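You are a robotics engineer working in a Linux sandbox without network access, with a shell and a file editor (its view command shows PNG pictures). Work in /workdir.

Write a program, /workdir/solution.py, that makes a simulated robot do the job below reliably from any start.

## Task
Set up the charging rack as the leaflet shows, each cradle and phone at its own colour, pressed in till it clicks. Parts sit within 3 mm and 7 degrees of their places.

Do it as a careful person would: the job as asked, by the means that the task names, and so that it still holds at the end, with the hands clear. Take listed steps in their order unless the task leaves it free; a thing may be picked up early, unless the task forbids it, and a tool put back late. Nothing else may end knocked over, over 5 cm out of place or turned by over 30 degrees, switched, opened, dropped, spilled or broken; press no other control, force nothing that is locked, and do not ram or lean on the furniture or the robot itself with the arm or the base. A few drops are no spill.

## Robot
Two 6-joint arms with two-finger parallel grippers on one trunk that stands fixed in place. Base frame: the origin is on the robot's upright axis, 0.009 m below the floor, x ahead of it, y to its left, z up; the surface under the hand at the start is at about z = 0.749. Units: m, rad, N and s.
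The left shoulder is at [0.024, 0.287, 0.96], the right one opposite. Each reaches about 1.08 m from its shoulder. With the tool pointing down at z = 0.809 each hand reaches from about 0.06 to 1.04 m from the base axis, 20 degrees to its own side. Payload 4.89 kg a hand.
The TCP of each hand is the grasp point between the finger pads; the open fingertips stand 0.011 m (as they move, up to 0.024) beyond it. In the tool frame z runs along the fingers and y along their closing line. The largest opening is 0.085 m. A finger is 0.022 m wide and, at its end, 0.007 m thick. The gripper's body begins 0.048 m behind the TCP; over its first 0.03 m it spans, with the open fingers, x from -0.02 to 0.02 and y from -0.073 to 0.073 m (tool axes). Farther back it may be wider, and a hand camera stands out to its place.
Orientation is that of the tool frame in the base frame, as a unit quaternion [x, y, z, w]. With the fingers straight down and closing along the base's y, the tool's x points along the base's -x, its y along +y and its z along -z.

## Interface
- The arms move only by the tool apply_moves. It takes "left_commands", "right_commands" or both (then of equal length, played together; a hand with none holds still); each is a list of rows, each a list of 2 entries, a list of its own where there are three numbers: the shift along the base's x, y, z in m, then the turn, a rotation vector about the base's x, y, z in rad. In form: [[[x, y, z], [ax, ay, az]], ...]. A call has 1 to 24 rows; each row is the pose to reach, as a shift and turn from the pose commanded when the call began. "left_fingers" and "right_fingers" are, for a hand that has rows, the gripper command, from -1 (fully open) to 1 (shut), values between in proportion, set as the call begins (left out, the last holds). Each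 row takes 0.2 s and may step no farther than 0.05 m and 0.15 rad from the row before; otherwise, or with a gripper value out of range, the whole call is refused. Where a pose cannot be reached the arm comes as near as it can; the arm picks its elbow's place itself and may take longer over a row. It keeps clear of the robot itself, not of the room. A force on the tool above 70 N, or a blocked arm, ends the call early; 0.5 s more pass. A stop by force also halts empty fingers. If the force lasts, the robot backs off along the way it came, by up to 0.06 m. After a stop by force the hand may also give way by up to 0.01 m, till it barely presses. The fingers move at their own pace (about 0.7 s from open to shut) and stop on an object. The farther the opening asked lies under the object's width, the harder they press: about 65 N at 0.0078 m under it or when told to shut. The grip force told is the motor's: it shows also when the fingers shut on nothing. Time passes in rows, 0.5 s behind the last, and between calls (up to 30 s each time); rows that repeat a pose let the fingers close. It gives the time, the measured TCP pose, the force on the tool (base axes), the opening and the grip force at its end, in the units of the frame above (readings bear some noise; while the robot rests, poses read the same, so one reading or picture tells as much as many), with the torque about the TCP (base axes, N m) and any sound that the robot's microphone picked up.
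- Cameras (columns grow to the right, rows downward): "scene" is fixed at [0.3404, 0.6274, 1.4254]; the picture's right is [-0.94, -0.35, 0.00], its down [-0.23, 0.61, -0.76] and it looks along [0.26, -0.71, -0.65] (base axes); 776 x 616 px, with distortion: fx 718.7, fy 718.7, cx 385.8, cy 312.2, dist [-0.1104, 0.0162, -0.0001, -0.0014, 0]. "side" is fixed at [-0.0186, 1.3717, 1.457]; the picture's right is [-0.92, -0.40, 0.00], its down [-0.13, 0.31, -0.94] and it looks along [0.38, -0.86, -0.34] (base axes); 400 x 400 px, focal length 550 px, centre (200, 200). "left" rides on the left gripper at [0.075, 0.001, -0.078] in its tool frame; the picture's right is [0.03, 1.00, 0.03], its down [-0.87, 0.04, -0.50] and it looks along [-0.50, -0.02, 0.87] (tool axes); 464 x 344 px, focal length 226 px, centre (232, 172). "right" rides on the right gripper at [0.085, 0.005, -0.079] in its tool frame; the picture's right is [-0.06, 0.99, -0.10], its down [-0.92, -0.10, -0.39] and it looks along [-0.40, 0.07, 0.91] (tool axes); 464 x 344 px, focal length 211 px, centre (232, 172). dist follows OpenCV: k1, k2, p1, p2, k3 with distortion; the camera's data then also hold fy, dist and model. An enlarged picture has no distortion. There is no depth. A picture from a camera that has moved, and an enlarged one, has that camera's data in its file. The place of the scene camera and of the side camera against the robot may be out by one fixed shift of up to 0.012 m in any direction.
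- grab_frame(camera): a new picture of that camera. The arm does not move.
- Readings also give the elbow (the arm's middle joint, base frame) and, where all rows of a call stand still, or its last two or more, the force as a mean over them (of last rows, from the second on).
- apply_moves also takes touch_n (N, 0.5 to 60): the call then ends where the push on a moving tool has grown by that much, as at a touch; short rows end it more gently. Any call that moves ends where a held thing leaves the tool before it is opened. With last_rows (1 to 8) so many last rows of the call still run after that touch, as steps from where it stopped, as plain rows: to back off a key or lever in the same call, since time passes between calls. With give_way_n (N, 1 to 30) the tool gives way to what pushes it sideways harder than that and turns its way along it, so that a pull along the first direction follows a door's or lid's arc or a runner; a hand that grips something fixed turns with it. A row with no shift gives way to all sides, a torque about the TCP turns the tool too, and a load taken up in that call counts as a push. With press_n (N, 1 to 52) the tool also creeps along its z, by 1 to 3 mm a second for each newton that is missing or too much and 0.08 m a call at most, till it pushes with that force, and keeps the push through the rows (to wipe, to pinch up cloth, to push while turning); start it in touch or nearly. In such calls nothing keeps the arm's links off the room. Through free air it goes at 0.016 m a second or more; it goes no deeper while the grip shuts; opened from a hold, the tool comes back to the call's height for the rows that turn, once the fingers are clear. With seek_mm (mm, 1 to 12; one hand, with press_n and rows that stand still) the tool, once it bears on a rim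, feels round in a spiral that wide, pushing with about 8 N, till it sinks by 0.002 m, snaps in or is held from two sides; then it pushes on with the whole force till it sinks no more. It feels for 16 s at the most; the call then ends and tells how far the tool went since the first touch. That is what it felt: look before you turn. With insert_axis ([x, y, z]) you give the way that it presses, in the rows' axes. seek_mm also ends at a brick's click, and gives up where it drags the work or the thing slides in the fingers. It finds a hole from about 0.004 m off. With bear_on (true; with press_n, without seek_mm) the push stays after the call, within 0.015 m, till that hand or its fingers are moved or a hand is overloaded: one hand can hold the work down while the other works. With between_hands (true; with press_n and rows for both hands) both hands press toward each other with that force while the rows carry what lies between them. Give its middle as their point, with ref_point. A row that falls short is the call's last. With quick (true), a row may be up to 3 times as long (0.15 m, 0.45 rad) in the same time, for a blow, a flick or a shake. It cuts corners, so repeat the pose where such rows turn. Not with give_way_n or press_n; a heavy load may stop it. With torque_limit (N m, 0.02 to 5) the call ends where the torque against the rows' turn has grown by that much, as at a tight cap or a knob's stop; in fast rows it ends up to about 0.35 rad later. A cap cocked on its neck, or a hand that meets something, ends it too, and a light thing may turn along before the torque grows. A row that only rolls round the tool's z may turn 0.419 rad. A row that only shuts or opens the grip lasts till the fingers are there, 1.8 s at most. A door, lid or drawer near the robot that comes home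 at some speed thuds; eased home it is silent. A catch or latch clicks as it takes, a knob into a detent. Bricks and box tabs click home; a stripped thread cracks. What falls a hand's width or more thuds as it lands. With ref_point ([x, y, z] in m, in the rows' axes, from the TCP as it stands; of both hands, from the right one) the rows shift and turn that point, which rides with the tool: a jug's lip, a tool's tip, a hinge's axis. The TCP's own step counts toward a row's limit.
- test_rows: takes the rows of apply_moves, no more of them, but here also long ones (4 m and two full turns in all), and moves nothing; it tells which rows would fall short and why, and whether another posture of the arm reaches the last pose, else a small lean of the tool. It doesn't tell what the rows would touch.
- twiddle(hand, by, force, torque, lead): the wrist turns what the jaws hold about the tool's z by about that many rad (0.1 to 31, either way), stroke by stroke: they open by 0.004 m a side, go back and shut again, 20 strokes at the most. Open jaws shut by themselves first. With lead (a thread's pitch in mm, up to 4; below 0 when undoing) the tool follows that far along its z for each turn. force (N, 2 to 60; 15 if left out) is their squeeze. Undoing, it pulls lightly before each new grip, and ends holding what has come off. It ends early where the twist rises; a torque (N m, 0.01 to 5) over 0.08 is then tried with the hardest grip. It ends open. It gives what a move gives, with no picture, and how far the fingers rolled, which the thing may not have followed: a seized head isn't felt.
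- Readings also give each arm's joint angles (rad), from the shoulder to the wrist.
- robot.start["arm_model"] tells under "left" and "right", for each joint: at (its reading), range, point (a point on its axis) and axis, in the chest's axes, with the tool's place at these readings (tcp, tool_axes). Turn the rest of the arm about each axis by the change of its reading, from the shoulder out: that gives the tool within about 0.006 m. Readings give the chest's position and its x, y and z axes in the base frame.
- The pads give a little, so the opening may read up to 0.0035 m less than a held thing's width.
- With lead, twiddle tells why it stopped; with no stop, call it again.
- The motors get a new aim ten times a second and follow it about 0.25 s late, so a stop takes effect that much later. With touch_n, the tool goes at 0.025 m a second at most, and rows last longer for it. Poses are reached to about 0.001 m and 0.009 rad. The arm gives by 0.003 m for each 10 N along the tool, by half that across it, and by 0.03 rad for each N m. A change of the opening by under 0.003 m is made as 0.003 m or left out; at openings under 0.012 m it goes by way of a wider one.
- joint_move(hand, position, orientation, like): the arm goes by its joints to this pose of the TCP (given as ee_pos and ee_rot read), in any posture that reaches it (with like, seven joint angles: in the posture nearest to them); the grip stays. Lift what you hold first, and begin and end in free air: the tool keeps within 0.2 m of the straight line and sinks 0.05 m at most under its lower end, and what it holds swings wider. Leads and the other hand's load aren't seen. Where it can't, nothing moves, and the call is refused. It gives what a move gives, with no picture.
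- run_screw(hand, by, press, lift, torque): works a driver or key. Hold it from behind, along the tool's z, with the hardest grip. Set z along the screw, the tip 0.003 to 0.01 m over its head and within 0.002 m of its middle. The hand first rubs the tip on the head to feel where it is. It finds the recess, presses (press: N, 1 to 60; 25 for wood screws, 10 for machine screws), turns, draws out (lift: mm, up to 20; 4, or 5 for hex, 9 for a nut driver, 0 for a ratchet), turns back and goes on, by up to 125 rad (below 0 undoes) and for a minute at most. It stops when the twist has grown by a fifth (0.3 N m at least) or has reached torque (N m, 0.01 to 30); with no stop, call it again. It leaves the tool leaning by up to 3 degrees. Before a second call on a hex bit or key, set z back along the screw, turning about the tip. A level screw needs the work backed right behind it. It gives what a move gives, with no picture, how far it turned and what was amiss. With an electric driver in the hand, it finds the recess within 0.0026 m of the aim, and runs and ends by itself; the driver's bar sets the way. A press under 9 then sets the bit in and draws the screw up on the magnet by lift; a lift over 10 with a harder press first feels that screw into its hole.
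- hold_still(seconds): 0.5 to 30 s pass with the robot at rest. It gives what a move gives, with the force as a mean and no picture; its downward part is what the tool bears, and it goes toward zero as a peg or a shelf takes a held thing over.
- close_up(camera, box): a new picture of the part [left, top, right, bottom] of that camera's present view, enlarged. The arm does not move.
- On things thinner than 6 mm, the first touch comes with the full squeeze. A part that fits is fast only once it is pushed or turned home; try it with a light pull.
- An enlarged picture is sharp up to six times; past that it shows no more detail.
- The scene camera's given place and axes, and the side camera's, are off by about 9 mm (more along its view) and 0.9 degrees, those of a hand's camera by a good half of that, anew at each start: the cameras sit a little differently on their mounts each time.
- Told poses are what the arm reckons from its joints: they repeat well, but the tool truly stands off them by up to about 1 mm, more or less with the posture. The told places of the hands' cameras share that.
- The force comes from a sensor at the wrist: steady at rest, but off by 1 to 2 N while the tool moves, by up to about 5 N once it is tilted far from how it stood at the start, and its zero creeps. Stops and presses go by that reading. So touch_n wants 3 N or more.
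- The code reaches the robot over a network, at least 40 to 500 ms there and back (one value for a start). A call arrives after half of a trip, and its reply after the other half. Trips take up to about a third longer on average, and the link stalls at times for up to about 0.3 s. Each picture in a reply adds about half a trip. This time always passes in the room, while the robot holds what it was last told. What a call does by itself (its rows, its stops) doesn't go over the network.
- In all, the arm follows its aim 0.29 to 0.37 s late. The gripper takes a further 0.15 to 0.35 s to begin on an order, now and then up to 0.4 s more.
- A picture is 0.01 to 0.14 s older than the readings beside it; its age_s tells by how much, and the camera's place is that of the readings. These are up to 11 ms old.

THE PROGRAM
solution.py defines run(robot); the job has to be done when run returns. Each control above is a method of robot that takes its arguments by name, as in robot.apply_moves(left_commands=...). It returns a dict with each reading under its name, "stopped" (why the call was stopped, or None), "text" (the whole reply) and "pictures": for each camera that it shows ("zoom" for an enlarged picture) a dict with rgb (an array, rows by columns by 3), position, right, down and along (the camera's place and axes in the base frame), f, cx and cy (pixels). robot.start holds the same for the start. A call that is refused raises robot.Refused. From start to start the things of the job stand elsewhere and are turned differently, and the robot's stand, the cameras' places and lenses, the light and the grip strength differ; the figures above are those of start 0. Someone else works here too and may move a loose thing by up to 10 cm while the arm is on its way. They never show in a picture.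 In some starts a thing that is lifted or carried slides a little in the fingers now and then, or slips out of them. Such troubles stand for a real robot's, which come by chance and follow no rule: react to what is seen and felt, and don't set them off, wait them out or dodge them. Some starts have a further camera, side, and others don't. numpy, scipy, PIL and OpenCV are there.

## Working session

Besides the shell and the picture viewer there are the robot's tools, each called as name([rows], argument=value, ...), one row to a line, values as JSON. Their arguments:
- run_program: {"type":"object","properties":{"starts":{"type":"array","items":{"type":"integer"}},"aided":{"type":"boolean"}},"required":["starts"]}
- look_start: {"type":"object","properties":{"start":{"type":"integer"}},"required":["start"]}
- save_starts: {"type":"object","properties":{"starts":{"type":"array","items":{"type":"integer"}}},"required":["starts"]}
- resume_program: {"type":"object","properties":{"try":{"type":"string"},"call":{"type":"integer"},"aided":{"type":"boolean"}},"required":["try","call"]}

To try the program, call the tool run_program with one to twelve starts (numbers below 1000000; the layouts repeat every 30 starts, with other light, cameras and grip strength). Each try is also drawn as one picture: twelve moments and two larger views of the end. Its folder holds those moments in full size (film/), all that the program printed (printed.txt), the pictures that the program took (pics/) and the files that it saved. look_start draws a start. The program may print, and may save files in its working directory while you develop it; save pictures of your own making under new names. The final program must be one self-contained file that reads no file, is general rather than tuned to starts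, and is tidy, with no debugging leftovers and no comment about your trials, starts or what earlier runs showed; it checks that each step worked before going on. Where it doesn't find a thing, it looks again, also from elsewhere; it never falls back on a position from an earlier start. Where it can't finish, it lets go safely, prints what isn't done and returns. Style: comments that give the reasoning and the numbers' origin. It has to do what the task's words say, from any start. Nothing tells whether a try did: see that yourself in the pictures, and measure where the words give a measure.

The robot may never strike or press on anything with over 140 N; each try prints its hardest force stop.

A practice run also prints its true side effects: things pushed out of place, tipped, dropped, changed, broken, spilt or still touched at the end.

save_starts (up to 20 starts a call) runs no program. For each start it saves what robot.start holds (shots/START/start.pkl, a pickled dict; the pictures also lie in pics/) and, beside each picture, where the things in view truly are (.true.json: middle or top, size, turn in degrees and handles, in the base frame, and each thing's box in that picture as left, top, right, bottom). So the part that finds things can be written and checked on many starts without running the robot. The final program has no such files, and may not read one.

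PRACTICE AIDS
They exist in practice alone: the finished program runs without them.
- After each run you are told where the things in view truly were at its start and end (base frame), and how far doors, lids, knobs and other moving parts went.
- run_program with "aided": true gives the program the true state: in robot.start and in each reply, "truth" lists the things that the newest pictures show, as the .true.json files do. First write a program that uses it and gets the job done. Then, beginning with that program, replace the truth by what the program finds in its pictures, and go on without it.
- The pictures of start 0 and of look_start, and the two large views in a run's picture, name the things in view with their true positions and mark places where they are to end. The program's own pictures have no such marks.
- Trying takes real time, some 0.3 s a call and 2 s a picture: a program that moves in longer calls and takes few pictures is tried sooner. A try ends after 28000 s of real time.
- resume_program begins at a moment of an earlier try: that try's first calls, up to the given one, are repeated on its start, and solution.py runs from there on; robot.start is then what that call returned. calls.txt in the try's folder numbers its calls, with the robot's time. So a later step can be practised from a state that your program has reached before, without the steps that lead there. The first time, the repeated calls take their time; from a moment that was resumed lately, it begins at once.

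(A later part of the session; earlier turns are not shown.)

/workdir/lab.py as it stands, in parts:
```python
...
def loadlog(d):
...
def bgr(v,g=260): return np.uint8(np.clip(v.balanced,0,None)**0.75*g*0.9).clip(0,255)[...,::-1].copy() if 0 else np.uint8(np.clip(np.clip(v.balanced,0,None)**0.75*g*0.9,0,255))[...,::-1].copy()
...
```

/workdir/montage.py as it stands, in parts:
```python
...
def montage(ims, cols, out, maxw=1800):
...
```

```bash
cd /workdir && cat src/c_view.py src/d_rack.py
```

```text
# ---------------------------------------------------------------------------------- pictures

def ramp(value, zero_at, one_at):
    return np.clip((value - zero_at) / (one_at - zero_at), 0, 1)


def chroma(rgb):
    """A colour as a complex number: its angle is the hue, its size how far it is from grey."""
    return rgb @ np.exp(2j * np.pi * np.arange(3) / 3).astype(np.complex64)


class View:
    """A picture from a hand's camera, with where it was taken from and where the hands stood."""

    def __init__(self, arm, picture, told=None):
        self.arm = arm
        self.hands = arm.standing_boxes + arm.partner.standing_boxes
        self.rgb = picture['rgb'].astype(np.float32)
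        self.focal = picture['f']
        self.centre = np.array([picture['cx'], picture['cy']]) - 0.5  # pixel centres at integers
        self.told = told_pose(picture) if told is None else told

    @property
    def pose(self):
        return self.told @ self.arm.mount_error

    def project(self, points):
        local = transform(inv(self.pose), points)
        return self.centre + self.focal * local[..., :2] / np.maximum(local[..., 2:], 0.005)

    def sample(self, image, points, outside=0.0):
        """An image of this view's size, read where a two-dimensional array of points appears."""
        return cv2.remap(image, self.project(points).astype(np.float32), None, cv2.INTER_LINEAR,
                         borderMode=cv2.BORDER_CONSTANT, borderValue=(outside,) * 4)

    def hand_mask(self):
        height, width = self.rgb.shape[:2]
        pixels = np.dstack(np.meshgrid(np.arange(1.5, width, 4), np.arange(1.5, height, 4)))
        rays = np.dstack([(pixels - self.centre) / self.focal, np.ones(pixels.shape[:2])])
        grown = [(pose, half + 0.001) for pose, half in self.hands]
        hit = np.isfinite(first_hit(self.pose[:3, 3], transform(self.pose, rays), grown))
        return cv2.resize(np.float32(hit), (width, height)) > 0.3

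    def balanced(self):
        """The colours scaled so that the rack's white reads 1. The exposure changes with every
        picture and is read off the teal mat, whose green is half as bright as that white."""
        rgb = cv2.GaussianBlur(self.rgb, (0, 0), 0.8) / self.arm.white
        teal = (rgb[..., 1:].min(2) > 1.35 * rgb[..., 0]) & (rgb[..., 1] > 0.15)
        return rgb * (0.48 / np.percentile(rgb[teal, 1], 70) if teal.mean() > 0.02 else 1)

    def likeness(self, colour):
        """How much each pixel looks like a label's colour, or like the dividers' dark grey for
        None: 0 to 1, or NaN where a hand is in the way."""
        rgb = self.balanced
        tint, value = chroma(rgb), rgb.max(2)
        if colour is None:
            like = ramp(np.abs(tint), 0.17, 0.04) * ramp(value, 0.75, 0.35)
        else:
            # The nearest hue wins. Besides the labels there is the mat's teal, at 187 degrees.
            off = np.abs(np.angle(tint[..., None] / np.append(self.arm.hues, np.exp(3.26j))))
            lead = np.delete(off, colour, 2).min(2) - off[..., colour]
            like = ramp(lead, -0.15, 0.15) * ramp(np.abs(tint) / (value + 0.1), 0.1, 0.25)
        return np.where(self.hand_mask, np.nan, like).astype(np.float32)


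# ---------------------------------------------------------------------------------- the rack

def find_label_row(view, near):
    """The pose of the labels' row and their pitch, or None: five tinted patches on white, of the
    labels' size and evenly spaced. Those in the leaflet's drawings are far smaller."""
    step, height = 0.001, near[2]
    grid = level_grid(make_pose(near), 0.3, 0.35, step)
    plan = cv2.GaussianBlur(view.sample(view.rgb, grid), (0, 0), 1)
    # Closing along a line that is longer than a label paints it over with the white beside it.
    lines = [cv2.line(np.zeros((37, 37), np.uint8), tuple(18 + end), tuple(18 - end), 1)
             for end in np.int32(18 * turn(np.arange(6)[:, None] * np.pi / 6 * UP)[:, :2, 0])]
    white = np.max([cv2.morphologyEx(plan, cv2.MORPH_CLOSE, line) for line in lines], 0)
    tint = np.ptp(plan / (white + 5), axis=2) * (white.min(2) > 0.7 * white.max(2))
    for threshold in (0.2, 0.13, 0.28):  # pink, the palest label, has a tint of about 0.35
        tinted = cv2.morphologyEx(np.uint8(tint > threshold), cv2.MORPH_OPEN, np.ones((5, 5)))
        _, _, stats, centres = cv2.connectedComponentsWithStats(tinted)
        area = stats[:, cv2.CC_STAT_AREA] * step ** 2 / LABEL_SIZE.prod()
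        spots = grid[0, 0, :2] + step * centres[(area > 0.4) & (area < 1.7), ::-1]
        for first, last in itertools.combinations(spots, 2):
            pitch = norm(last - first) / 4
            if not 0.8 < pitch / PITCH < 1.15:
                continue
            if norm(np.linspace(first, last, 5)[:, None] - spots, axis=2).min(1).max() < 0.003:
                along = np.append(unit(last - first), 0)
                rows = [make_pose([*(first + last) / 2, height], np.column_stack([np.cross(y, UP), y, UP]))
                        for y in (along, -along)]
                # The rack's white body lies behind its labels, the dark mat in front of them.
                behind = [view.sample(view.rgb, level_grid(row @ make_pose([0.03, 0, 0]), 0.01, 0.1, 0.005))
                          for row in rows]
                return rows[np.argmax([b.mean() for b in behind])], pitch
    return None


def measure_label(view, pose, scale):
    """A label's middle, its colour and the white round it, from a guess within about 3 mm; None
    if it is not there whole. The middle is the centroid of its tint, which shadows hardly move."""
    size, step = LABEL_SIZE * scale, 0.00025
    patch = level_grid(np.eye(4), *(size / 2 + 0.002), step)  # the white rim is 0.0027 wide
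    beyond = (np.abs(patch[..., :2]) - size / 2).max(2)
    for _ in range(4):
        image = view.sample(view.rgb, transform(pose, patch))
        colour, white = np.median(image[beyond < -0.003], 0), np.median(image[beyond > 0.001], 0)
        tint = colour - white * (colour @ white) / (white @ white + 1)
        if norm(tint) < 0.08 * norm(colour) + 1:
            return None
        cover = np.clip(2 * (image @ tint) / (tint @ tint) - 0.5, 0, 1)
        if not cover.any():
            return None
        shift = (patch * cover[..., None]).sum((0, 1)) / cover.sum()
        pose = pose @ make_pose(shift)
    if norm(shift) > 0.0002 or cover[beyond < -0.001].mean() < 0.93 or cover[beyond > 0.001].mean() > 0.1:
        return None
    return pose[:3, 3], colour, white


class Rack:
    """The rack's pose and scale, and the seats in it."""

    def __init__(self, row, pitch):
        self.scale = pitch / PITCH
        self.pose = row @ make_pose(-self.scale * np.array([LABEL_X, 0, RACK_SIZE[2]]))

    @property
    def yaw(self):
        return np.arctan2(self.pose[1, 0], self.pose[0, 0])

    @property
    def box(self):
        half = self.scale * RACK_SIZE / 2
        return shifted(self.pose, half[2] * UP), half

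    @property
    def labels(self):
        """The labels' middles, from right to left."""
        return self.point([[LABEL_X, (bay - 2) * PITCH, RACK_SIZE[2]] for bay in range(5)])

    def point(self, unscaled):
        return transform(self.pose, self.scale * np.asarray(unscaled))

    def seat(self, kind, index):
        """A seated part's pose, counting from the right. The leaflet has all screens face right."""
        foot = RACK_SIZE[2] - BAY_DEPTH
        if kind == 'phone':
            foot += PART_SIZE['cradle'][2] - POCKET_DEPTH
        y = (index - (2.5 if kind == 'divider' else 2)) * PITCH
        return make_pose(self.point([0, y, foot + PART_SIZE[kind][2] / 2]),
                         turn((self.yaw - np.pi / 2) * UP))

    def measure(self, view):
        """What measure_label gives, by bay, for each label that a view shows whole."""
        found = {bay: measure_label(view, make_pose(middle, self.pose[:3, :3]), self.scale)
                 for bay, middle in enumerate(self.labels)}
        return {bay: label for bay, label in found.items() if label}

    def track(self, view):
        """Follow a small shift of the rack; tells whether enough labels were seen for that."""
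        found = self.measure(view)
        if len(found) < 2:
            return False
        seen, known = np.array([label[0] for label in found.values()]), self.labels[list(found)]
        arms = known - known.mean(0)
        # The added 0.001 m^2 keeps the old yaw in part where only neighbouring labels show.
        spin = turn(UP * np.cross(arms, seen - seen.mean(0))[:, 2].sum() / ((arms ** 2).sum() + 0.001))
        change = make_pose(seen.mean(0) - spin @ known.mean(0), spin)
        if norm(transform(change, known) - seen, axis=1).max() > 0.001:
            return False
        self.pose = change @ self.pose
        return True


def calibrate(arm, sightings):
    """Fit the camera's true seat on the hand, and the rack, to the labels' pixels in many views,
    and note how that camera shows their colours."""
    guess = sightings[0][1]
    pixels = [(view, list(found), view.project([label[0] for label in found.values()]))
              for view, _, found in sightings]

    def apply(values):
        arm.mount_error = make_pose(values[:3], turn(values[3:6]))
        return Rack(make_pose(values[6:9], turn(values[9] * UP)), values[10])

    def misses(values):
        labels = apply(values).labels
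        # The task's text gives the mount's spread; a label's middle is good to about 0.15 px.
        prior = 0.15 * values[:6] / np.repeat([0.006, 0.01], 3)
        return np.concatenate([(view.project(labels[bays]) - seen).ravel()
                               for view, bays, seen in pixels] + [prior])

    start = np.r_[np.zeros(6), guess.labels[2], guess.yaw, guess.scale * PITCH]
    fit = least_squares(misses, start, x_scale=0.001, loss='soft_l1', f_scale=0.3)
    if np.median(np.abs(fit.fun)) > 0.5:
        raise Trouble('the %s camera could not be calibrated' % arm.name)
    seen = [[found[bay] for _, _, found in sightings if bay in found] for bay in range(5)]
    arm.white = np.median([white for bay in seen for _, _, white in bay], 0)
    arm.hues = chroma(np.array([np.median([colour / white for _, colour, white in bay], 0) for bay in seen]))
    return apply(fit.x)
```

```bash
cd /workdir && cat src/e_part.py src/f_find.py src/g_plan.py
```

```text
# --------------------------------------------------------------------------------- the parts

class Part:
    """A cradle, divider or phone. Its colour is the index of the bay whose label it matches."""

    def __init__(self, kind, colour, scale, pose):
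        self.kind, self.colour, self.scale, self.pose = kind, colour, scale, pose
        self.half = scale * np.array(PART_SIZE[kind]) / 2
        self.place = None  # its seat's index, once it sits there

    def __str__(self):
        return self.kind if self.colour is None else '%s for bay %d from the right' % (self.kind, self.colour + 1)

    @property
    def box(self):
        return self.pose, self.half

    @property
    def top(self):
        return box_corners(*self.box)[:, 2].max()

    @property
    def bevel(self):
        return PHONE_BEVEL if self.kind == 'phone' else 0

    def edges(self):
        """The edges of the prism that is left inside the bevel, in pieces of up to 0.008 m: each
        piece's middle, its run, and the normals of the two faces that meet there."""
        x, y, z = self.half - self.bevel
        if self.kind == 'cradle':
            profile = [(y, z), (-y, z), (-y, -z), (y, -z)]
        elif self.kind == 'divider':
            cut = self.scale * DIVIDER_CUT
            profile = [(y, z - cut), (y - cut, z), (cut - y, z), (-y, z - cut), (-y, -z), (y, -z)]
        else:
            radius = self.scale * PHONE_CORNER - self.bevel
            angles = np.radians(np.add.outer([0, 90, 180, 270], [1, 30, 60, 89]).ravel())
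            outward = np.column_stack([np.cos(angles), np.sin(angles)])
            profile = np.sign(outward) * (y - radius, z - radius) + radius * outward
        corners, across = np.insert(profile, 0, 0, axis=1), np.array([1.0, 0, 0])
        ahead = np.roll(corners, -1, axis=0)
        normals = unit(np.cross(ahead - corners, across))
        edges = []
        for corner, next_corner, normal, last_normal in zip(corners, ahead, normals, np.roll(normals, 1, axis=0)):
            edges += [(corner + x * face, next_corner - corner, face, normal) for face in (across, -across)]
            edges.append((corner - x * across, 2 * x * across, last_normal, normal))
        pieces = [(start + (k + 0.5) * run / count, run / count, first, second)
                  for start, run, first, second in edges
                  for count in [int(norm(run) / 0.008) + 1] for k in range(count)]
        return np.array(pieces).swapaxes(0, 1)


STANDING = np.array([0.002, 0.003, 0, 0, 0, 0.06])
TUMBLED = np.array([0.003, 0.003, 0.003, 0.08, 0.08, 0.08])


class Match:
    """Fits a part's outline to some views."""

    def __init__(self, part, views, others):
        """The other parts, where they could be mistaken for this one, are blanked out."""
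        self.part, self.views, self.images = part, views, []
        for view in views:
            like = view.likeness(part.colour)
            for other in others:
                if other.colour == part.colour or (part.kind, other.kind) == ('divider', 'phone'):
                    pixels = view.project(transform(other.pose, other.edges[0] * (1 + 0.001 / other.half)))
                    cv2.fillConvexPoly(like, cv2.convexHull(np.int32(pixels + 0.5)), np.nan)
            self.images.append(np.dstack([np.log(view.balanced + 0.06), like]).astype(np.float32))

    def likeness(self, points):
        """For each view, how much the points look like the part."""
        return np.array([view.sample(image[..., 3], points, np.nan) for view, image in zip(self.views, self.images)])

    def score(self, poses, reach):
        """For each pose, how clearly the pictures change from part to something else along its
        outline, looking so far to either side: about 0 for nothing and 1 at best."""
        middles, runs, first, second = self.part.edges
        total = weight = 0
        for view, image in zip(self.views, self.images):
            rays = middles - (view.pose[:3, 3] - poses[:, None, :3, 3]) @ poses[:, :3, :3]
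            distance = norm(rays, axis=2)
            outward = np.cross(runs, rays)
            length = norm(outward, axis=2) + 1e-12
            outward *= (np.sign((outward * (first + second)).sum(2)) / length)[..., None]
            # An edge is on the outline where one of its faces looks at the camera and one away.
            length *= ((rays * first).sum(2) * (rays * second).sum(2) < 0) / distance
            step = max(reach, distance.mean() / view.focal)
            inner, outer = (view.sample(image, transform(poses, middles + (self.part.bevel + way) * outward), np.nan)
                            for way in (-step, step))
            change = inner - outer
            evidence = (change[..., 3] + inner[..., 3] * np.tanh(norm(change[..., :3], axis=2) / 0.8)) / 2
            total += np.nansum(length * evidence, 1)
            weight += (length * np.where(np.isnan(change).sum(2) == 1, 0.25, 1)).sum(1)
        return total / weight

    def refine(self, pose, spread, rounds=14):
        """The best score and pose near a guess, whose spread is given in its own frame (shift, then
        turn). Each round draws poses round the best of the round before."""
        def poses(steps):
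            return pose @ make_pose(steps[:, :3] * spread[:3], turn(steps[:, 3:] * spread[3:]))

        count = 25 * np.count_nonzero(spread)
        middle, covariance = np.zeros(6), np.eye(6)
        for reach in np.geomspace(0.002, 0.0004, rounds):
            steps = RANDOM.multivariate_normal(middle, covariance, count)
            # A slight pull towards the guess settles what the pictures leave open.
            merit = self.score(poses(steps), reach) - 0.002 * (steps[:, spread > 0] ** 2).sum(1)
            best = steps[np.argsort(-merit)[:count // 7]] - middle
            middle, covariance = middle + best.mean(0), 0.3 * covariance + 0.7 * best.T @ best / len(best)
        found = poses(middle[None])
        return self.score(found, 0.0015)[0], found[0]

    def search(self, centre, standing):
        """The best score and pose anywhere within 0.2 m of a spot on the mat. Guesses pin a point
        of the part's edges to a spot that looks like the part from all sides."""
        marks, height = self.part.edges[0], self.part.half[2]
        if standing:
            pins = marks[marks[:, 2] > marks[:, 2].max() - 0.0005] * (0, 1, 1)
            low = high = height + pins[0, 2]
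            axes = turn(RANDOM.uniform(0, np.pi, (8000, 1)) * UP)
        else:
            pins, low, high = marks, 0, 0.08
            axes = Rotation.random(30000, RANDOM).as_matrix()
        spots = centre + RANDOM.uniform((-0.2, -0.2, low), (0.2, 0.2, high), (400, 400, 3))
        votes = np.nansum(self.likeness(spots) - 0.5, 0)
        spots = spots[votes >= votes.max() - 0.3 * abs(votes.max())]
        poses = make_pose(RANDOM.choice(spots, len(axes)) - (axes @ RANDOM.choice(pins, len(axes))[..., None])[..., 0], axes)
        poses = poses[poses[:, 2, 3] - np.abs(poses[:, 2, :3]) @ self.part.half > centre[2] - 0.012]
        votes = np.nan_to_num(self.likeness(transform(poses, marks[::len(marks) // 14])), nan=0.5).mean((0, 2))
        poses = poses[np.argsort(-votes)[:1500]]
        spread = STANDING if standing else TUMBLED
        scores = self.score(poses, 0.002)
        # Many guesses climb a little each, and ever fewer of them further.
        for keep in (200, 100, 50, 25, 12, 6):
            poses = poses[np.argsort(-scores)[:keep]]
            steps = RANDOM.normal(size=(800 // keep, 6)) * spread * np.linspace(0, 1, 800 // keep)[:, None] ** 0.5
            tries = poses[:, None] @ make_pose(steps[:, :3], turn(steps[:, 3:]))
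            scores = self.score(tries.reshape(-1, 4, 4), 0.002).reshape(len(poses), -1)
            poses, scores = tries[np.arange(len(poses)), scores.argmax(1)], scores.max(1)
        return self.refine(poses[scores.argmax()], spread)


# ---------------------------------------------------------------------------------- planning

# How deep the fingers should go: as far as the pads (0.038 m long) and the filled rack allow.
GRIP_DEPTH = {'cradle': 0.012, 'divider': 0.026, 'phone': 0.030}
PUSH_IN_GRIP = {'cradle': 8, 'divider': 8, 'phone': 26}
# Parts are placed to about 0.0007 m and the tool to 0.0005 m.
LEAST_GAP = 0.0015
RELEASE_PLAY = 0.004
HOVER = 0.032  # over the seated pose; it leaves 0.02 m under a phone


class Plan:
    """How to take a part: the arm, the tool's pose in the part's frame, and where it is to go."""

    def __init__(self, cost, part, arm, hold, width, opening, goal):
        self.cost, self.part, self.arm, self.hold, self.goal = cost, part, arm, hold, goal
        self.width, self.opening = width, opening

    def route(self, obstacles):
        """The tool's way from where it takes the part to where that hovers over its goal."""
        carried = self.arm.boxes(self.width) + [(inv(self.hold), self.part.half)]
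        return carry_route(self.arm, self.part.pose @ self.hold,
                           shifted(self.goal @ self.hold, HOVER * UP), carried, obstacles)


def holds_across(part, axis):
    """Tool poses in the part's frame that close along one of its axes, each with a cost that
    grows as it leaves the best hold: upright, in the middle and at full depth."""
    closing = np.eye(3)[axis]
    down = unit(-part.pose[2, :3] * (1 - closing))
    along = np.cross(closing, down)
    height, length = np.abs(down) @ part.half, np.abs(along) @ part.half
    full_depth = min(GRIP_DEPTH[part.kind], 2 * height - 0.0008)
    holds, costs = [], []
    for flip, tilt, offset, share in itertools.product(
            (1, -1), np.radians([0, 15, -15, 30, -30, 45, -45]), (0, 0.2, -0.2, 0.4, -0.4, 0.6, -0.6),
            (1, 0.7, 0.45)):
        fingers = np.cos(tilt) * down + np.sin(tilt) * along
        depth = share * full_depth - 0.011 * abs(np.sin(tilt))  # a tilted pad's corner goes deeper
        tips = (depth - height) * down + (offset * length + depth / 2 * np.tan(tilt)) * along
        axes = np.column_stack([np.cross(flip * closing, fingers), flip * closing, fingers])
        holds.append(make_pose(tips - tip_reach(2 * part.half[axis]) * fingers, axes))
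        costs.append(4 * tilt ** 2 + 2.5 * abs(offset) + 3 * (1 - share))
    return np.array(holds), np.array(costs)


def shortfall(value, enough):
    return np.clip(1 - value / enough, 0, None)


def plans_for(part, goals, arms, obstacles):
    """The cheapest holds, one for each arm, closing line and opening, that are clear and within
    reach both where the part is and at one of the goals. The first of the arms is preferred."""
    plans = []
    for axis in range(3):
        width = 2 * part.half[axis]
        if width > FULL_OPENING - 0.004 or abs(part.pose[2, axis]) > 0.72:
            continue
        all_holds, hold_costs = holds_across(part, axis)
        for rank, arm in enumerate(arms):
            def strain(tools):
                """Infinite unless the arm reaches these poses and 0.04 m above them."""
                raised = shifted(tools, 0.04 * UP)
                _, slack, roll = arm.posture(raised)
                return np.where(arm.reaches(tools) & arm.reaches(raised, 0.003) & (tools[:, 2, 2] < -0.6),
                                1.5 * shortfall(slack, 0.04) + 0.1 * np.abs(roll), np.inf)

            release = arm.boxes(min(width + 2 * RELEASE_PLAY, FULL_OPENING), width)
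            goal_costs = np.array([strain(goal @ all_holds) for goal in goals]) + strain(part.pose @ all_holds)
            for goal, cost in zip(goals, goal_costs):
                tools = goal @ all_holds[np.isfinite(cost)]
                # From the robot's side the hand's camera sees the labels best.
                cost[np.isfinite(cost)] += np.where(clearance(tools, release, obstacles) > LEAST_GAP,
                                                    0.5 * tools[:, 0, 0], np.inf)
            usable = np.isfinite(goal_costs.min(0))
            if not usable.any():
                continue
            holds, goal_costs = all_holds[usable], goal_costs[:, usable]
            # Wide faces square a part up between the pads; edges and ends do that less well.
            base = goal_costs.min(0) + hold_costs[usable] + rank + 1.5 * (axis == 1)
            for play in (0.005, 0.003):
                opening = min(width + 2 * play, FULL_OPENING)
                gap = clearance(part.pose @ holds, arm.boxes(opening, width), obstacles)
                cost = np.where(gap > LEAST_GAP, base + 3 * shortfall(gap, 0.006) + 2 * shortfall(play, 0.005), np.inf)
                best = cost.argmin()
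                if np.isfinite(cost[best]):
                    plans.append(Plan(cost[best], part, arm, holds[best], width, opening,
                                      goals[goal_costs[:, best].argmin()]))
    return plans


def carry_route(arm, start, end, carried, obstacles):
    """Waypoints that lift a part and bring it to a pose, as low as leaves it 0.02 m of room (it
    may slide down in the fingers). Where the arm is too short to go over things, the part leaves
    its row, or enters the rack, sideways. Failing all, the route with the most room, or None."""
    sideways = [0.08 * turn(angle * UP)[:, 0] for angle in np.arange(8) * np.pi / 4]
    lifted = shifted(start, 0.035 * UP)
    from_front = -0.09 * np.sign(end[0, 0]) * unit(end[:3, 0] * (1, 1, 0))
    best_room, best_route = 0.006, None
    for way_out, way_in in itertools.product([None] + sideways, (None, from_front)):
        leave = [] if way_out is None else [lifted, shifted(lifted, way_out)]
        enter = [end] if way_in is None else [shifted(end, way_in), end]
        for height in max(lifted[2, 3], end[2, 3]) + np.arange(0, 0.2, 0.015):
            level = [shifted(p, (height - p[2, 3]) * UP) for p in (([start] + leave)[-1], enter[0])]
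            route = leave + level + enter
            route = [p for p, before in zip(route, [start] + route) if norm(p - before) > 1e-6]
            if not arm.reaches(np.array(route), 0.003).all():
                break
            legs = [arm.between(a, b, np.linspace(0, 1, 30)) for a, b in (leave or level, level, (enter * 2)[:2])]
            out_room, room, in_room = (clearance(leg, carried, obstacles).min() for leg in legs)
            # A straight slide past neighbours needs only a quarter of the room.
            room = min(room, 4 * out_room, 4 * in_room)
            if room > 0.02:
                return route
            if room > best_room:
                best_room, best_route = room, route
    return best_route
```

```bash
cd /workdir && cat src/h_job.py dev_common.py dev_aided.py lab.py t4.py t6.py t7.py
```

```text
# ----------------------------------------------------------------------------------- the job

class Job:
    def __init__(self, robot):
        self.left, self.right = Arm(robot, 'left'), Arm(robot, 'right')
        self.left.partner, self.right.partner = self.right, self.left
        self.rack = None
        self.mat = None  # the rack's pose at the start, which tells where the rest of the kit lies
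        self.parts = []

    @property
    def safe_height(self):
        """For the TCP: the fingertips then pass 0.04 m over a seated phone."""
        return (TABLE_GUESS if self.mat is None else self.mat[2, 3]) + 0.22

    def obstacles(self, without=None):
        table = shifted(self.mat, -0.104 * UP), np.array([1, 1, 0.1])
        return [table, self.rack.box] + [part.box for part in self.parts if part is not without]

    def park(self, arm):
        """Out of the other arm's way: in front of its own shoulder, well above the table."""
        rest = make_pose([0.42, 0.42 * arm.side, TABLE_GUESS + 0.3], TOOL_DOWN)
        if norm(arm.tool[:3, 3] - rest[:3, 3]) > 0.01:
            arm.travel(rest, self.safe_height)

    def aim(self, arm, target, eye, yaw):
        # Three rows of rest let the arm settle; a picture is up to 0.14 s older than its pose.
        end = arm.viewing_pose(target, eye, yaw)
        arm.travel(end, min(self.safe_height, end[2, 3]), rest=3)

    def spot_rack(self):
        """A first, rough place of the rack. Each view from 0.4 m up takes in most of the table."""
        for arm in (self.right, self.left):
            self.park(arm.partner)
            for x, y in ((0.66, 0), (0.8, -0.15), (0.8, 0.15), (0.5, 0.15), (0.5, -0.15), (0.66, 0.3 * arm.side)):
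                target = np.array([x, y, TABLE_GUESS + RACK_SIZE[2]])
                self.aim(arm, target, target + (-0.12, 0, 0.4), 0)
                row = find_label_row(arm.picture(box_corners(make_pose(target), (0.25, 0.35, 0))), target)
                if row:
                    return Rack(*row)
        raise Trouble('the rack is nowhere to be seen')

    def calibrate_camera(self, arm, rough):
        """Rolling the hand shows the camera's offset across the tool, leaning it the offset along
        the tool, and shifting it along the rack the camera's own turn."""
        self.park(arm.partner)
        sightings = []
        for eye, aside, yaw in (((-0.08, 0, 0.32), 0, 0), ((0, 0.06, 0.28), 0, -1.3), ((-0.06, 0.14, 0.27), 0, 0),
                                ((-0.06, 0.07, 0.28), 0.07, 0), ((-0.17, 0, 0.22), 0, 0), ((-0.02, 0, 0.22), 0, 0),
                                ((-0.06, -0.07, 0.28), -0.07, 0), ((-0.06, -0.14, 0.27), 0, 0), ((0, -0.06, 0.28), 0, 1.3)):
            middle, axes = rough.labels[2], rough.pose[:3, :3]
            self.aim(arm, middle + aside * axes[:, 1], middle + axes @ eye, rough.yaw + yaw)
            view = arm.picture(box_corners(make_pose(middle, axes), (0.05, 0.14, 0)))
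            row = find_label_row(view, middle)
            found = Rack(*row).measure(view) if row else {}
            if len(found) >= 3:
                sightings.append((view, Rack(*row), found))
        if len(sightings) < 6:
            raise Trouble('the %s camera does not see the labels well' % arm.name)
        return calibrate(arm, sightings)

    def look_round(self, centre, height):
        """Seven views of a spot on the mat from a ring above it, by the arm on that side."""
        side = transform(inv(self.mat), centre)[1]
        arm = self.left if (side if abs(side) > 0.12 else centre[1]) > 0 else self.right
        self.park(arm.partner)
        arm.grip(FULL_OPENING)
        # The picture's long side goes along the rows, which run fore and aft at the mat's ends.
        yaw = np.arctan2(self.mat[1, 0], self.mat[0, 0]) + (arm.side * np.pi / 2 if abs(side) > 0.12 else 0)
        views = []
        for angle in np.arange(7) * 2 * np.pi / 7:
            ring = turn(yaw * UP) @ (0.09 * np.cos(angle), 0.13 * np.sin(angle), 0)
            eye = centre + ring + turn(yaw * UP) @ (-0.04, 0, 0.31 + height / 3)
            self.aim(arm, centre + 0.3 * ring + 0.6 * height * UP, eye, yaw)
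            space = make_pose(centre + height / 2 * UP, turn(yaw * UP)), (0.08, 0.16, height / 2)
            views.append(arm.picture(box_corners(*space)))
        return views

    def prepare(self):
        rough = self.spot_rack()
        self.rack = self.calibrate_camera(self.right, rough)
        self.mat = self.rack.pose.copy()
        self.calibrate_camera(self.left, self.rack)

    def next_plan(self, kind):
        """The plan and the seat for the next part of a kind. The rack is filled from the right,
        which keeps the view of each seat free, unless that takes a much poorer hold."""
        arms = (self.left, self.right) if kind == 'divider' else (self.right, self.left)
        parts = [part for part in self.parts if part.kind == kind]
        free = sorted(set(range(len(parts))) - {part.place for part in parts})
        choices = []
        for part in parts:
            if part.place is None:
                index = free[0] if part.colour is None else part.colour
                seat = self.rack.seat(kind, index)
                goals = [seat] if kind == 'phone' else [seat, seat @ make_pose(0, turn(np.pi * UP))]
                choices += [(plan.cost + 1.2 * min(free.index(index), 1), plan, index)
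                            for plan in plans_for(part, goals, arms, self.obstacles(part))]
        for _, plan, index in sorted(choices, key=lambda choice: choice[0]):
            if plan.route(self.obstacles(plan.part)):
                return plan, index
        raise Trouble('no %s can be taken to its seat' % kind)

    def pick(self, plan):
        arm, part = plan.arm, plan.part
        self.park(arm.partner)
        arm.grip(plan.opening)
        tool = part.pose @ plan.hold
        tips = transform(tool, (0, 0, tip_reach(plan.opening)))
        rise = (part.top + 0.015 - tips[2]) * UP
        arm.travel(shifted(tool, rise), self.safe_height, rest=2)
        self.look_again(arm, part)
        arm.move(shifted(part.pose @ plan.hold, rise - 0.005 * UP))
        if arm.feel(part.pose @ plan.hold, 5, step=0.005):
            raise Trouble('the fingers met something on the way down')
        arm.grip(0)
        if abs(arm.opening - plan.width) > 0.0025:
            raise Trouble('the fingers did not close on it')

    def check_held(self, plan):
        if plan.arm.opening < plan.width - 0.0025:
            raise Trouble('it slipped out of the fingers')

    def watch(self, plan):
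        """A view of the held part by the free hand. A part slides along the pads, so the best eye
        looks along their closing line, with the part's corners and some labels in sight."""
        watcher, tool = plan.arm.partner, plan.arm.tool
        corners = box_corners(tool @ inv(plan.hold), plan.part.half)
        labels = self.rack.labels + 0.001 * UP
        target = (2 * corners.mean(0) + labels[2]) / 3
        boxes = self.obstacles(plan.part) + plan.arm.standing_boxes
        choices = []
        for bearing, height in itertools.product(np.radians([75, 55, 35]), np.radians([35, 45, 55])):
            way = turn((self.rack.yaw - watcher.side * bearing) * UP) @ (-np.cos(height), 0, np.sin(height))
            pose = watcher.viewing_pose(target, target + 0.28 * way, self.rack.yaw)
            eye = (pose @ watcher.mount)[:3, 3]
            corners_seen, labels_seen = ((first_hit(eye, marks, boxes) > 1).mean() for marks in (corners, labels))
            room = clearance(pose[None], watcher.boxes(watcher.opening), boxes)[0]
            choices.append((2 * corners_seen + 2 * min(labels_seen, 0.6) + abs(unit(eye - target) @ tool[:3, 1])
                            - 20 * shortfall(room, 0.03), pose))
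        watcher.travel(max(choices, key=lambda choice: choice[0])[1], self.safe_height, rest=3)
        nearest = np.argsort(norm(labels - corners.mean(0), axis=1))[:3]
        return watcher.picture(np.vstack([box_corners(tool @ inv(plan.hold), plan.part.half + 0.015),
                                          box_corners(make_pose(labels[nearest].mean(0), self.rack.pose[:3, :3]), (0.015, 0.07, 0))]))

    def insert(self, plan, index):
        arm, part = plan.arm, plan.part
        depth = part.scale * (POCKET_DEPTH if part.kind == 'phone' else BAY_DEPTH)
        way_round = inv(self.rack.seat(part.kind, index)) @ plan.goal
        arm.move(*plan.route(self.obstacles(part)), pace=0.8)
        for _ in range(4):
            self.check_held(plan)
            self.measure_held(plan)
            seated = self.rack.seat(part.kind, index) @ way_round @ plan.hold
            arm.sounds.clear()
            arm.move(shifted(seated, (depth + 0.008) * UP))
            arm.move(shifted(seated, (depth + 0.003) * UP))
            arm.feel(shifted(seated, -0.003 * UP), 7, step=0.002)
            proud = arm.tool[2, 3] - seated[2, 3]
            debug('  proud %.1f' % (proud * 1000), arm.sounds)
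            if proud < depth - 0.003:
                break
            arm.move(shifted(arm.tool, 0.02 * UP))
        else:
            raise Trouble('it does not go into its seat')
        arm.press(PUSH_IN_GRIP[part.kind], proud + 0.001)
        arm.grip(plan.width + 2 * RELEASE_PLAY)
        part.pose, part.place = self.rack.seat(part.kind, index), index
        arm.rise(GRIP_DEPTH[part.kind] + 0.012)
        if part.kind != 'divider' and not arm.clicked:
            self.press_home(arm, part)

    def press_home(self, arm, part):
        """Press on the middle of a part's top with the fingertips till it clicks."""
        opening = 0.012 if part.kind == 'cradle' else 0  # a tip on each side of a cradle's pocket
        arm.grip(opening)
        closing = unit(arm.tool[:3, 1] * (1, 1, 0))
        for tilt in np.radians([0, 15, -15, 30, -30, 45, -45]):
            fingers = turn(tilt * closing) @ -UP
            tips = part.pose[:3, 3] + (part.half[2] + 0.011 * abs(np.sin(tilt))) * UP
            tool = make_pose(tips - tip_reach(opening) * fingers,
                             np.column_stack([np.cross(closing, fingers), closing, fingers]))
            if arm.reaches(shifted(tool, 0.012 * UP), 0.015):
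                break
        else:
            raise Trouble('it is out of reach for pressing')
        arm.move(shifted(tool, 0.012 * UP))
        arm.feel(shifted(tool, -0.003 * UP), 5, step=0.002)
        debug('  touch %.1f' % ((arm.tool[2, 3] - tool[2, 3]) * 1000), 'tilt', np.degrees(tilt))
        arm.press(56, 0.007)
        arm.rise(0.02)



# ---- development harness
import pickle, time, traceback
np.set_printoptions(precision=1, suppress=True, linewidth=200)
_out = []
def debug(*a):
    _out.append(' '.join(str(x) for x in a))
class Spy:
    def __init__(self, robot):
        self.r = robot; self.start = robot.start; self.Refused = robot.Refused; self.log = []; self.calls = []; self.tag = ''; self.last = robot.start
        self.truth = robot.start.get('truth'); self.extra=None
    def __getattr__(self, name):
        def call(**kw):
            r = getattr(self.r, name)(**kw)
            if 't' in r: self.last = r
            self.calls.append((name, kw, {k: v for k, v in r.items() if k not in ('pictures', 'truth')}))
            if r.get('stopped') and 'as much as was asked' not in r['stopped']: debug('   STOP', r.get('t'), r['stopped'])
            if r.get('heard') and r['heard'] != 'snap': debug('   HEARD', r.get('t'), r['heard'])
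            for k, p in r['pictures'].items():
                self.truth = r.get('truth')
                self.log.append(dict(tag=self.tag, cam=kw['camera'], pic=p, truth=r.get('truth'), extra=self.extra, reading={k: v for k, v in self.last.items() if k not in ('pictures', 'truth', 'text')}))
            return r
        return call
    def save(self, **more):
        open('debug.txt', 'w').write('\n'.join(_out) + '\n')
        pickle.dump(dict(start=self.start, log=self.log, calls=self.calls, **more), open('log.pkl', 'wb'))
NAMES = ['pink', 'green', 'yellow', 'orange', 'red']
def true_pose(t):
    return make_pose(t['centre'], turn(np.radians(t['yaw']) * UP))
def true_parts(truth, scale):
    return [Part(t['name'].split()[1], NAMES.index(t['name'].split()[0]) if 'grey' not in t['name'] else None, scale, true_pose(t)) for t in truth]
class Aided(Job):
    def match(self, part, pose, truth):
        c = [t for t in truth or [] if t['name'] == ('grey' if part.colour is None else NAMES[part.colour]) + ' ' + part.kind]
        return min(c, key=lambda t: norm(t['centre'] - pose[:3, 3]), default=None)
    def refresh(self):
        self.spy.tag = 'scene'; self.spy.grab_frame(camera='scene'); truth = list(self.spy.truth)
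        moved = []
        for p in self.parts:
            t = self.match(p, p.pose, truth)
            if t and norm(t['centre'] - p.pose[:3, 3]) < 0.003: truth.remove(t)
            else: moved.append(p)
        for p in moved:
            t = self.match(p, p.pose, truth)
            if t:
                debug('   CHANGED', p, p.pose[:3, 3] * 1000, {k: t[k] for k in ('centre', 'yaw', 'tilt')}); truth.remove(t)
                p.pose = true_pose(t)
                if t['centre'][2] > 0.7 and p.place is None:
                    self.spy.extra = dict(part=self.parts.index(p), parts=[(q.kind, q.colour, q.pose) for q in self.parts], rack=self.rack.pose, t=t)
                    self.spy.tag = 'after%d' % self.spy.last['t']; self.look_round(np.array([*t['centre'][:2], self.mat[2, 3]]), 0.06)
                if t['tilt'] > 8: p.place = p.colour if p.colour is not None else -1
    def look_again(self, arm, part):
        self.spy.tag = 'again'; self.spy.extra = dict(part=self.parts.index(part), parts=[(p.kind, p.colour, p.pose) for p in self.parts], rack=self.rack.pose)
        arm.picture(box_corners(part.pose, part.half + 0.012))
        t = self.match(part, part.pose, self.spy.truth)
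        if t is None or norm(t['centre'] - part.pose[:3, 3]) > 0.003:
            if t: raise Trouble('MOVED %s' % t)
            debug('   not in truth')
    def measure_held(self, plan):
        part, arm = plan.part, plan.arm
        self.spy.extra = dict(part=self.parts.index(part), parts=[(p.kind, p.colour, p.pose) for p in self.parts], rack=self.rack.pose, hold=plan.hold, arm=arm.name)
        self.spy.tag = 'watch'; side = self.watch(plan); truth = self.spy.truth
        self.spy.tag = 'own'; own = arm.picture()
        before = self.rack.pose[:3, 3].copy()
        n = len(self.rack.measure(own)), len(self.rack.measure(side))
        ok = self.rack.track(own) or (self.rack.track(side) and 'side')
        pose = arm.tool @ inv(plan.hold)
        t = self.match(part, pose, truth + self.spy.truth)
        d = (t['centre'] - pose[:3, 3]) if t else np.zeros(3)
        debug('  labels', n, ok, (self.rack.pose[:3, 3] - before) * 1000, 'held off', d @ pose[:3, :3] * 1000, t and t['tilt'], 'w %.1f' % (arm.opening * 1000))
        y = arm.tool[:3, 1]; d = d - y * (d @ y)
        if norm(d) > 0.0009: plan.hold = inv(shifted(pose, d)) @ arm.tool
def run(robot):
    spy = Spy(robot); job = Aided(spy); job.spy = spy; t0 = time.time()
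    try:
        spy.tag = 'cal'; job.prepare(); job.park(job.left); job.park(job.right)
        spy.tag = 'scene'; spy.grab_frame(camera='scene')
        seen = {(t['name'], tuple(t['centre'])): t for t in spy.truth + spy.start['truth']}
        job.parts = true_parts(seen.values(), job.rack.scale); debug(len(job.parts))
        for kind in ('cradle', 'divider', 'phone'):
            for _ in range(9):
                if all(p.place is not None for p in job.parts if p.kind == kind): break
                try: plan, index = job.next_plan(kind)
                except Trouble as e: debug('  TROUBLE', e); break
                debug(spy.last['t'], plan.part, index, plan.arm.name, 'cost %.1f w %.1f tilt %.0f' % (plan.cost, plan.width * 1000, np.degrees(np.arccos(min(1, -plan.hold[2, 2])))))
                try:
                    job.pick(plan); job.insert(plan, index)
                except Trouble as e:
                    debug('  TROUBLE', spy.last['t'], e, plan.arm.opening, plan.arm.tool[:3, 3] * 1000)
                    spy.tag = 'trouble'; plan.arm.picture()
                    plan.arm.grip(plan.opening); plan.arm.rise(0.04); job.park(job.other(plan.arm)); job.park(plan.arm); job.refresh()
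            job.park(job.other(plan.arm)); job.park(plan.arm); job.refresh()
    except Exception:
        debug(traceback.format_exc()); print('EXC')
    debug('real', time.time() - t0)
    spy.save(err={a.name: a.mount_error for a in (job.left, job.right)}, rack=job.rack and (job.mat, job.rack.scale))
import pickle,glob,numpy as np,cv2,types,sys
from montage import montage
def build():
    src=''.join(open(f).read() for f in sorted(glob.glob('/workdir/src/*.py')))+open('/workdir/dev_common.py').read()
    open('/workdir/tmp/built.py','w').write(src)
    m=types.ModuleType('S'); exec(compile(src,'/workdir/tmp/built.py','exec'),m.__dict__); return m
S=build()
np.set_printoptions(precision=3,suppress=True,linewidth=200)
class FakeRobot:
    def __init__(s,start): s.start=start
def loadlog(d):
    L=pickle.load(open(d+'/log.pkl','rb'))
    r=FakeRobot(L['start'])
    arms={n:S.Arm(r,n) for n in ('left','right')}
    arms['left'].partner,arms['right'].partner=arms['right'],arms['left']
    for n in arms:
        if L.get('err'): arms[n].mount_error=L['err'][n]
    views=[]
    for e in L['log']:
        if e['cam'] not in arms: continue
        a=arms[e['cam']]
        for b in arms.values(): b.reading=e['reading']
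        v=S.View(a,e['pic']); v.tag=e['tag']; v.truth=e['truth']; v.extra=e['extra']; v.reading=e['reading']; views.append(v)
    rack=None
    if L.get('rack'):
        rack=S.Rack(np.eye(4),0.048*L['rack'][1]); rack.pose=L['rack'][0]
        for a in arms.values():
            mine=[v for v in views if v.arm is a]
            for v in mine: v.zoom=abs(v.focal-a.lens['f'])>1
            F=[rack.measure(v) for v in mine if v.tag=='cal' and v.zoom]
            a.white=np.median([x[2] for f in F for x in f.values()],0)
            a.hues=S.chroma(np.array([np.median([f[b][1]/f[b][2] for f in F if b in f],0) for b in range(5)]))
            def teal(vs):
                px=np.concatenate([v.rgb[::4,::4].reshape(-1,3) for v in vs]); return np.median(px[(px[:,1:].min(1)>1.3*px[:,0])&(px[:,1]>40)],0)
            full=[v for v in mine if not v.zoom]
            if full:   # old logs: give whole frames the close-ups' cast
                g=teal([v for v in mine if v.zoom])/teal(full)
                for v in full: v.rgb=v.rgb*np.float32(g/g[1])
    return L,arms,views,rack
def layout(d):
    from util import load
    s=int(d.split('start')[1])
    L,arms,views,rack=loadlog(d)
    st,T=load(s)
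    return L,arms,views,rack,S.true_parts(T,rack.scale)
DIRS=sorted(glob.glob('runs/010_start*'),key=lambda d:int(d.split('start')[1]))+['runs/009_start3']
def bgr(v,g=260): return np.uint8(np.clip(v.balanced,0,None)**0.75*g*0.9).clip(0,255)[...,::-1].copy() if 0 else np.uint8(np.clip(np.clip(v.balanced,0,None)**0.75*g*0.9,0,255))[...,::-1].copy()
def draw(v,parts,k=2,cols=None):
    im=cv2.resize(bgr(v),None,fx=k,fy=k,interpolation=cv2.INTER_CUBIC)
    for i,p in enumerate(parts):
        m,r,a,b=p.edges; ray=m-S.transform(np.linalg.inv(p.pose),v.pose[:3,3])
        on=(ray*a).sum(1)*(ray*b).sum(1)<0; o=S.unit(np.cross(r,ray)); o*=np.sign((o*(a+b)).sum(1))[:,None]
        for q,w in zip((m+p.bevel*o)[on],r[on]):
            e=(v.project(S.transform(p.pose,[q-w/4,q+w/4]))+0.5)*k-0.5
            if np.abs(e).max()<5000: cv2.line(im,tuple(np.int32(e[0]*16)),tuple(np.int32(e[1]*16)),cols[i] if cols else (0,255,255),1,cv2.LINE_AA,4)
    return im
from lab import *
import time
np.set_printoptions(precision=1,suppress=True,linewidth=250)
def err(pose,truths):
    t=min(truths,key=lambda t:np.linalg.norm(t.pose[:3,3]-pose[:3,3]))
    d=np.linalg.inv(t.pose)@pose
    return d[:3,3]*1000,(np.degrees(np.arctan2(d[1,0],d[0,0]))+90)%180-90,np.degrees(np.arccos(min(1,abs(d[2,2]))))
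def job(d):
    L,arms,views,rack,truth=layout(d); t0=time.time(); out=[]
    for kind,c in (('cradle', (-0.15, 0, 0)),('divider', (-0.07, 0.22, 0)), ('phone', (-0.07, -0.22, 0))):
        vs=[v for v in views if v.tag==kind]; found=[]; R=[]
        for col in ([None]*7 if kind=='divider' else range(5)):
            p=S.Part(kind,col,rack.scale,None)
            sc,p.pose=S.Match(p,vs,found).search(S.transform(rack.pose,c),STAND)
            found.append(p); e=err(p.pose,[t for t in truth if t.kind==kind and t.colour==col]); R.append([sc*100,*e[0],e[1],e[2]])
        R=np.array(R); G=R[:6]
        out.append('%s sc%s e%s'%(kind[0],R[:,0].round().astype(int),np.abs(G[:,1:]).max(0)[[0,1,3] if STAND else slice(None)]))
    return d[9:]+' %.0fs '%(time.time()-t0)+' '.join(out)
STAND=len(sys.argv)<2
if __name__=='__main__':
    cv2.setNumThreads(1)
    from multiprocessing import Pool
    with Pool(2) as P:
        for r in P.imap(job,DIRS if STAND else DIRS[:4]): print(r,flush=True)
from lab import *
np.set_printoptions(precision=2,suppress=True,linewidth=250)
def job(d):
    L,arms,views,rack,truth=layout(d); out={}
    for kind in ('cradle','divider','phone'):
        vs=[v for v in views if v.tag==kind]; E=[];Rp=[];Z=[]
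        for t in truth:
            if t.kind!=kind: continue
            m=S.Match(t,vs,[o for o in truth if o is not t])
            ps=[m.refine(t.pose@S.make_pose(np.random.normal(size=3)*(0.001,0.002,0),S.turn(np.random.normal()*0.03*S.UP)),S.STANDING)[1] for _ in range(2)]
            E.append(ps[0][:3,3]-t.pose[:3,3]); Rp.append((np.linalg.inv(ps[0])@ps[1])[:2,3])
            q=m.refine(ps[0],S.TUMBLED*0.5)[1]; Z.append([(q[2,3]-t.pose[2,3])*1000,np.degrees(np.arccos(q[2,2]))])
        E=np.array(E)*1000
        out[kind]=np.r_[E.mean(0)[:2],E.std(0)[:2],np.abs(Rp).max(0)*1000,np.mean(Z,0)]
    return d[9:],out
if __name__=='__main__':
    cv2.setNumThreads(1)
    from multiprocessing import Pool
    with Pool(2) as P:
        for n,o in P.imap(job,DIRS[:8]): print(n,*o.values(),flush=True)
from lab import *
ims=[]
def crop(v,p,k=5,w=110,h=110):
    c=v.project(p.pose[:3,3]); im=draw(v,[p],k)
    F=cv2.resize(np.uint8(np.nan_to_num(v.likeness(p.colour))*255),None,fx=k,fy=k); F=cv2.cvtColor(F,cv2.COLOR_GRAY2BGR)//2
    m=(im[...,0]<30)&(im[...,1]>230)&(im[...,2]>230); F[m]=(0,255,255)
    return [cv2.getRectSubPix(x,(w*k,h*k),tuple(c*k)) for x in (im,F)]
for s,kind,col,k in ((0,'cradle',0,1),(6,'cradle',1,2),(7,'cradle',3,4),(0,'phone',0,1),(4,'phone',2,3),(7,'phone',4,5)):
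    L,arms,views,rack,truth=layout(f'runs/010_start{s}')
    vs=[v for v in views if v.tag==kind]; t=[t for t in truth if t.kind==kind and t.colour==col][0]
    t.pose=S.Match(t,vs,[]).refine(t.pose,S.STANDING)[1]
    ims+=crop(vs[k],t)
montage(ims,4,'tmp/m.png',1800)
```

```bash
cd /workdir && cat > t8.py <<'E'
from lab import *
ims=[]
for s in (0,5):
    L,arms,views,rack=loadlog(f'runs/013_start{s}')
    W=[v for v in views if v.tag in('watch','own','again')]
    for kind in ('cradle','divider','phone'):
        w=[v for v in W if v.extra['parts'][v.extra['part']][0]==kind]
        ims+=[bgr(v) for v in w[6:9]]
montage(ims,6,'tmp/m.png',2000)
E
python3 t8.py; cat montage.py util.py
```

```text
import sys, cv2, numpy as np
def montage(ims, cols, out, maxw=1800):
    h=max(i.shape[0] for i in ims); w=max(i.shape[1] for i in ims)
    rows=(len(ims)+cols-1)//cols
    M=np.zeros((rows*h,cols*w,3),np.uint8)
    for k,i in enumerate(ims):
        if i.ndim==2: i=cv2.cvtColor(i,cv2.COLOR_GRAY2BGR)
        r,c=divmod(k,cols); M[r*h:r*h+i.shape[0],c*w:c*w+i.shape[1]]=i
    if M.shape[1]>maxw:
        s=maxw/M.shape[1]; M=cv2.resize(M,None,fx=s,fy=s,interpolation=cv2.INTER_AREA)
    cv2.imwrite(out,M)
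if __name__=='__main__':
    montage([cv2.imread(f) for f in sys.argv[3:]],int(sys.argv[2]),sys.argv[1])
import json,pickle,glob,numpy as np
np.set_printoptions(precision=4,suppress=True,linewidth=200)
def load(s):
    st=pickle.load(open(f'/workdir/shots/{s}/start.pkl','rb'))
    T={}
    for f in glob.glob(f'/workdir/shots/{s}/pics/*.true.json'):
        for t in json.load(open(f))['things']:
            T[(t['name'],tuple(t.get('centre',[])))]=t
    return st,list(T.values())
```

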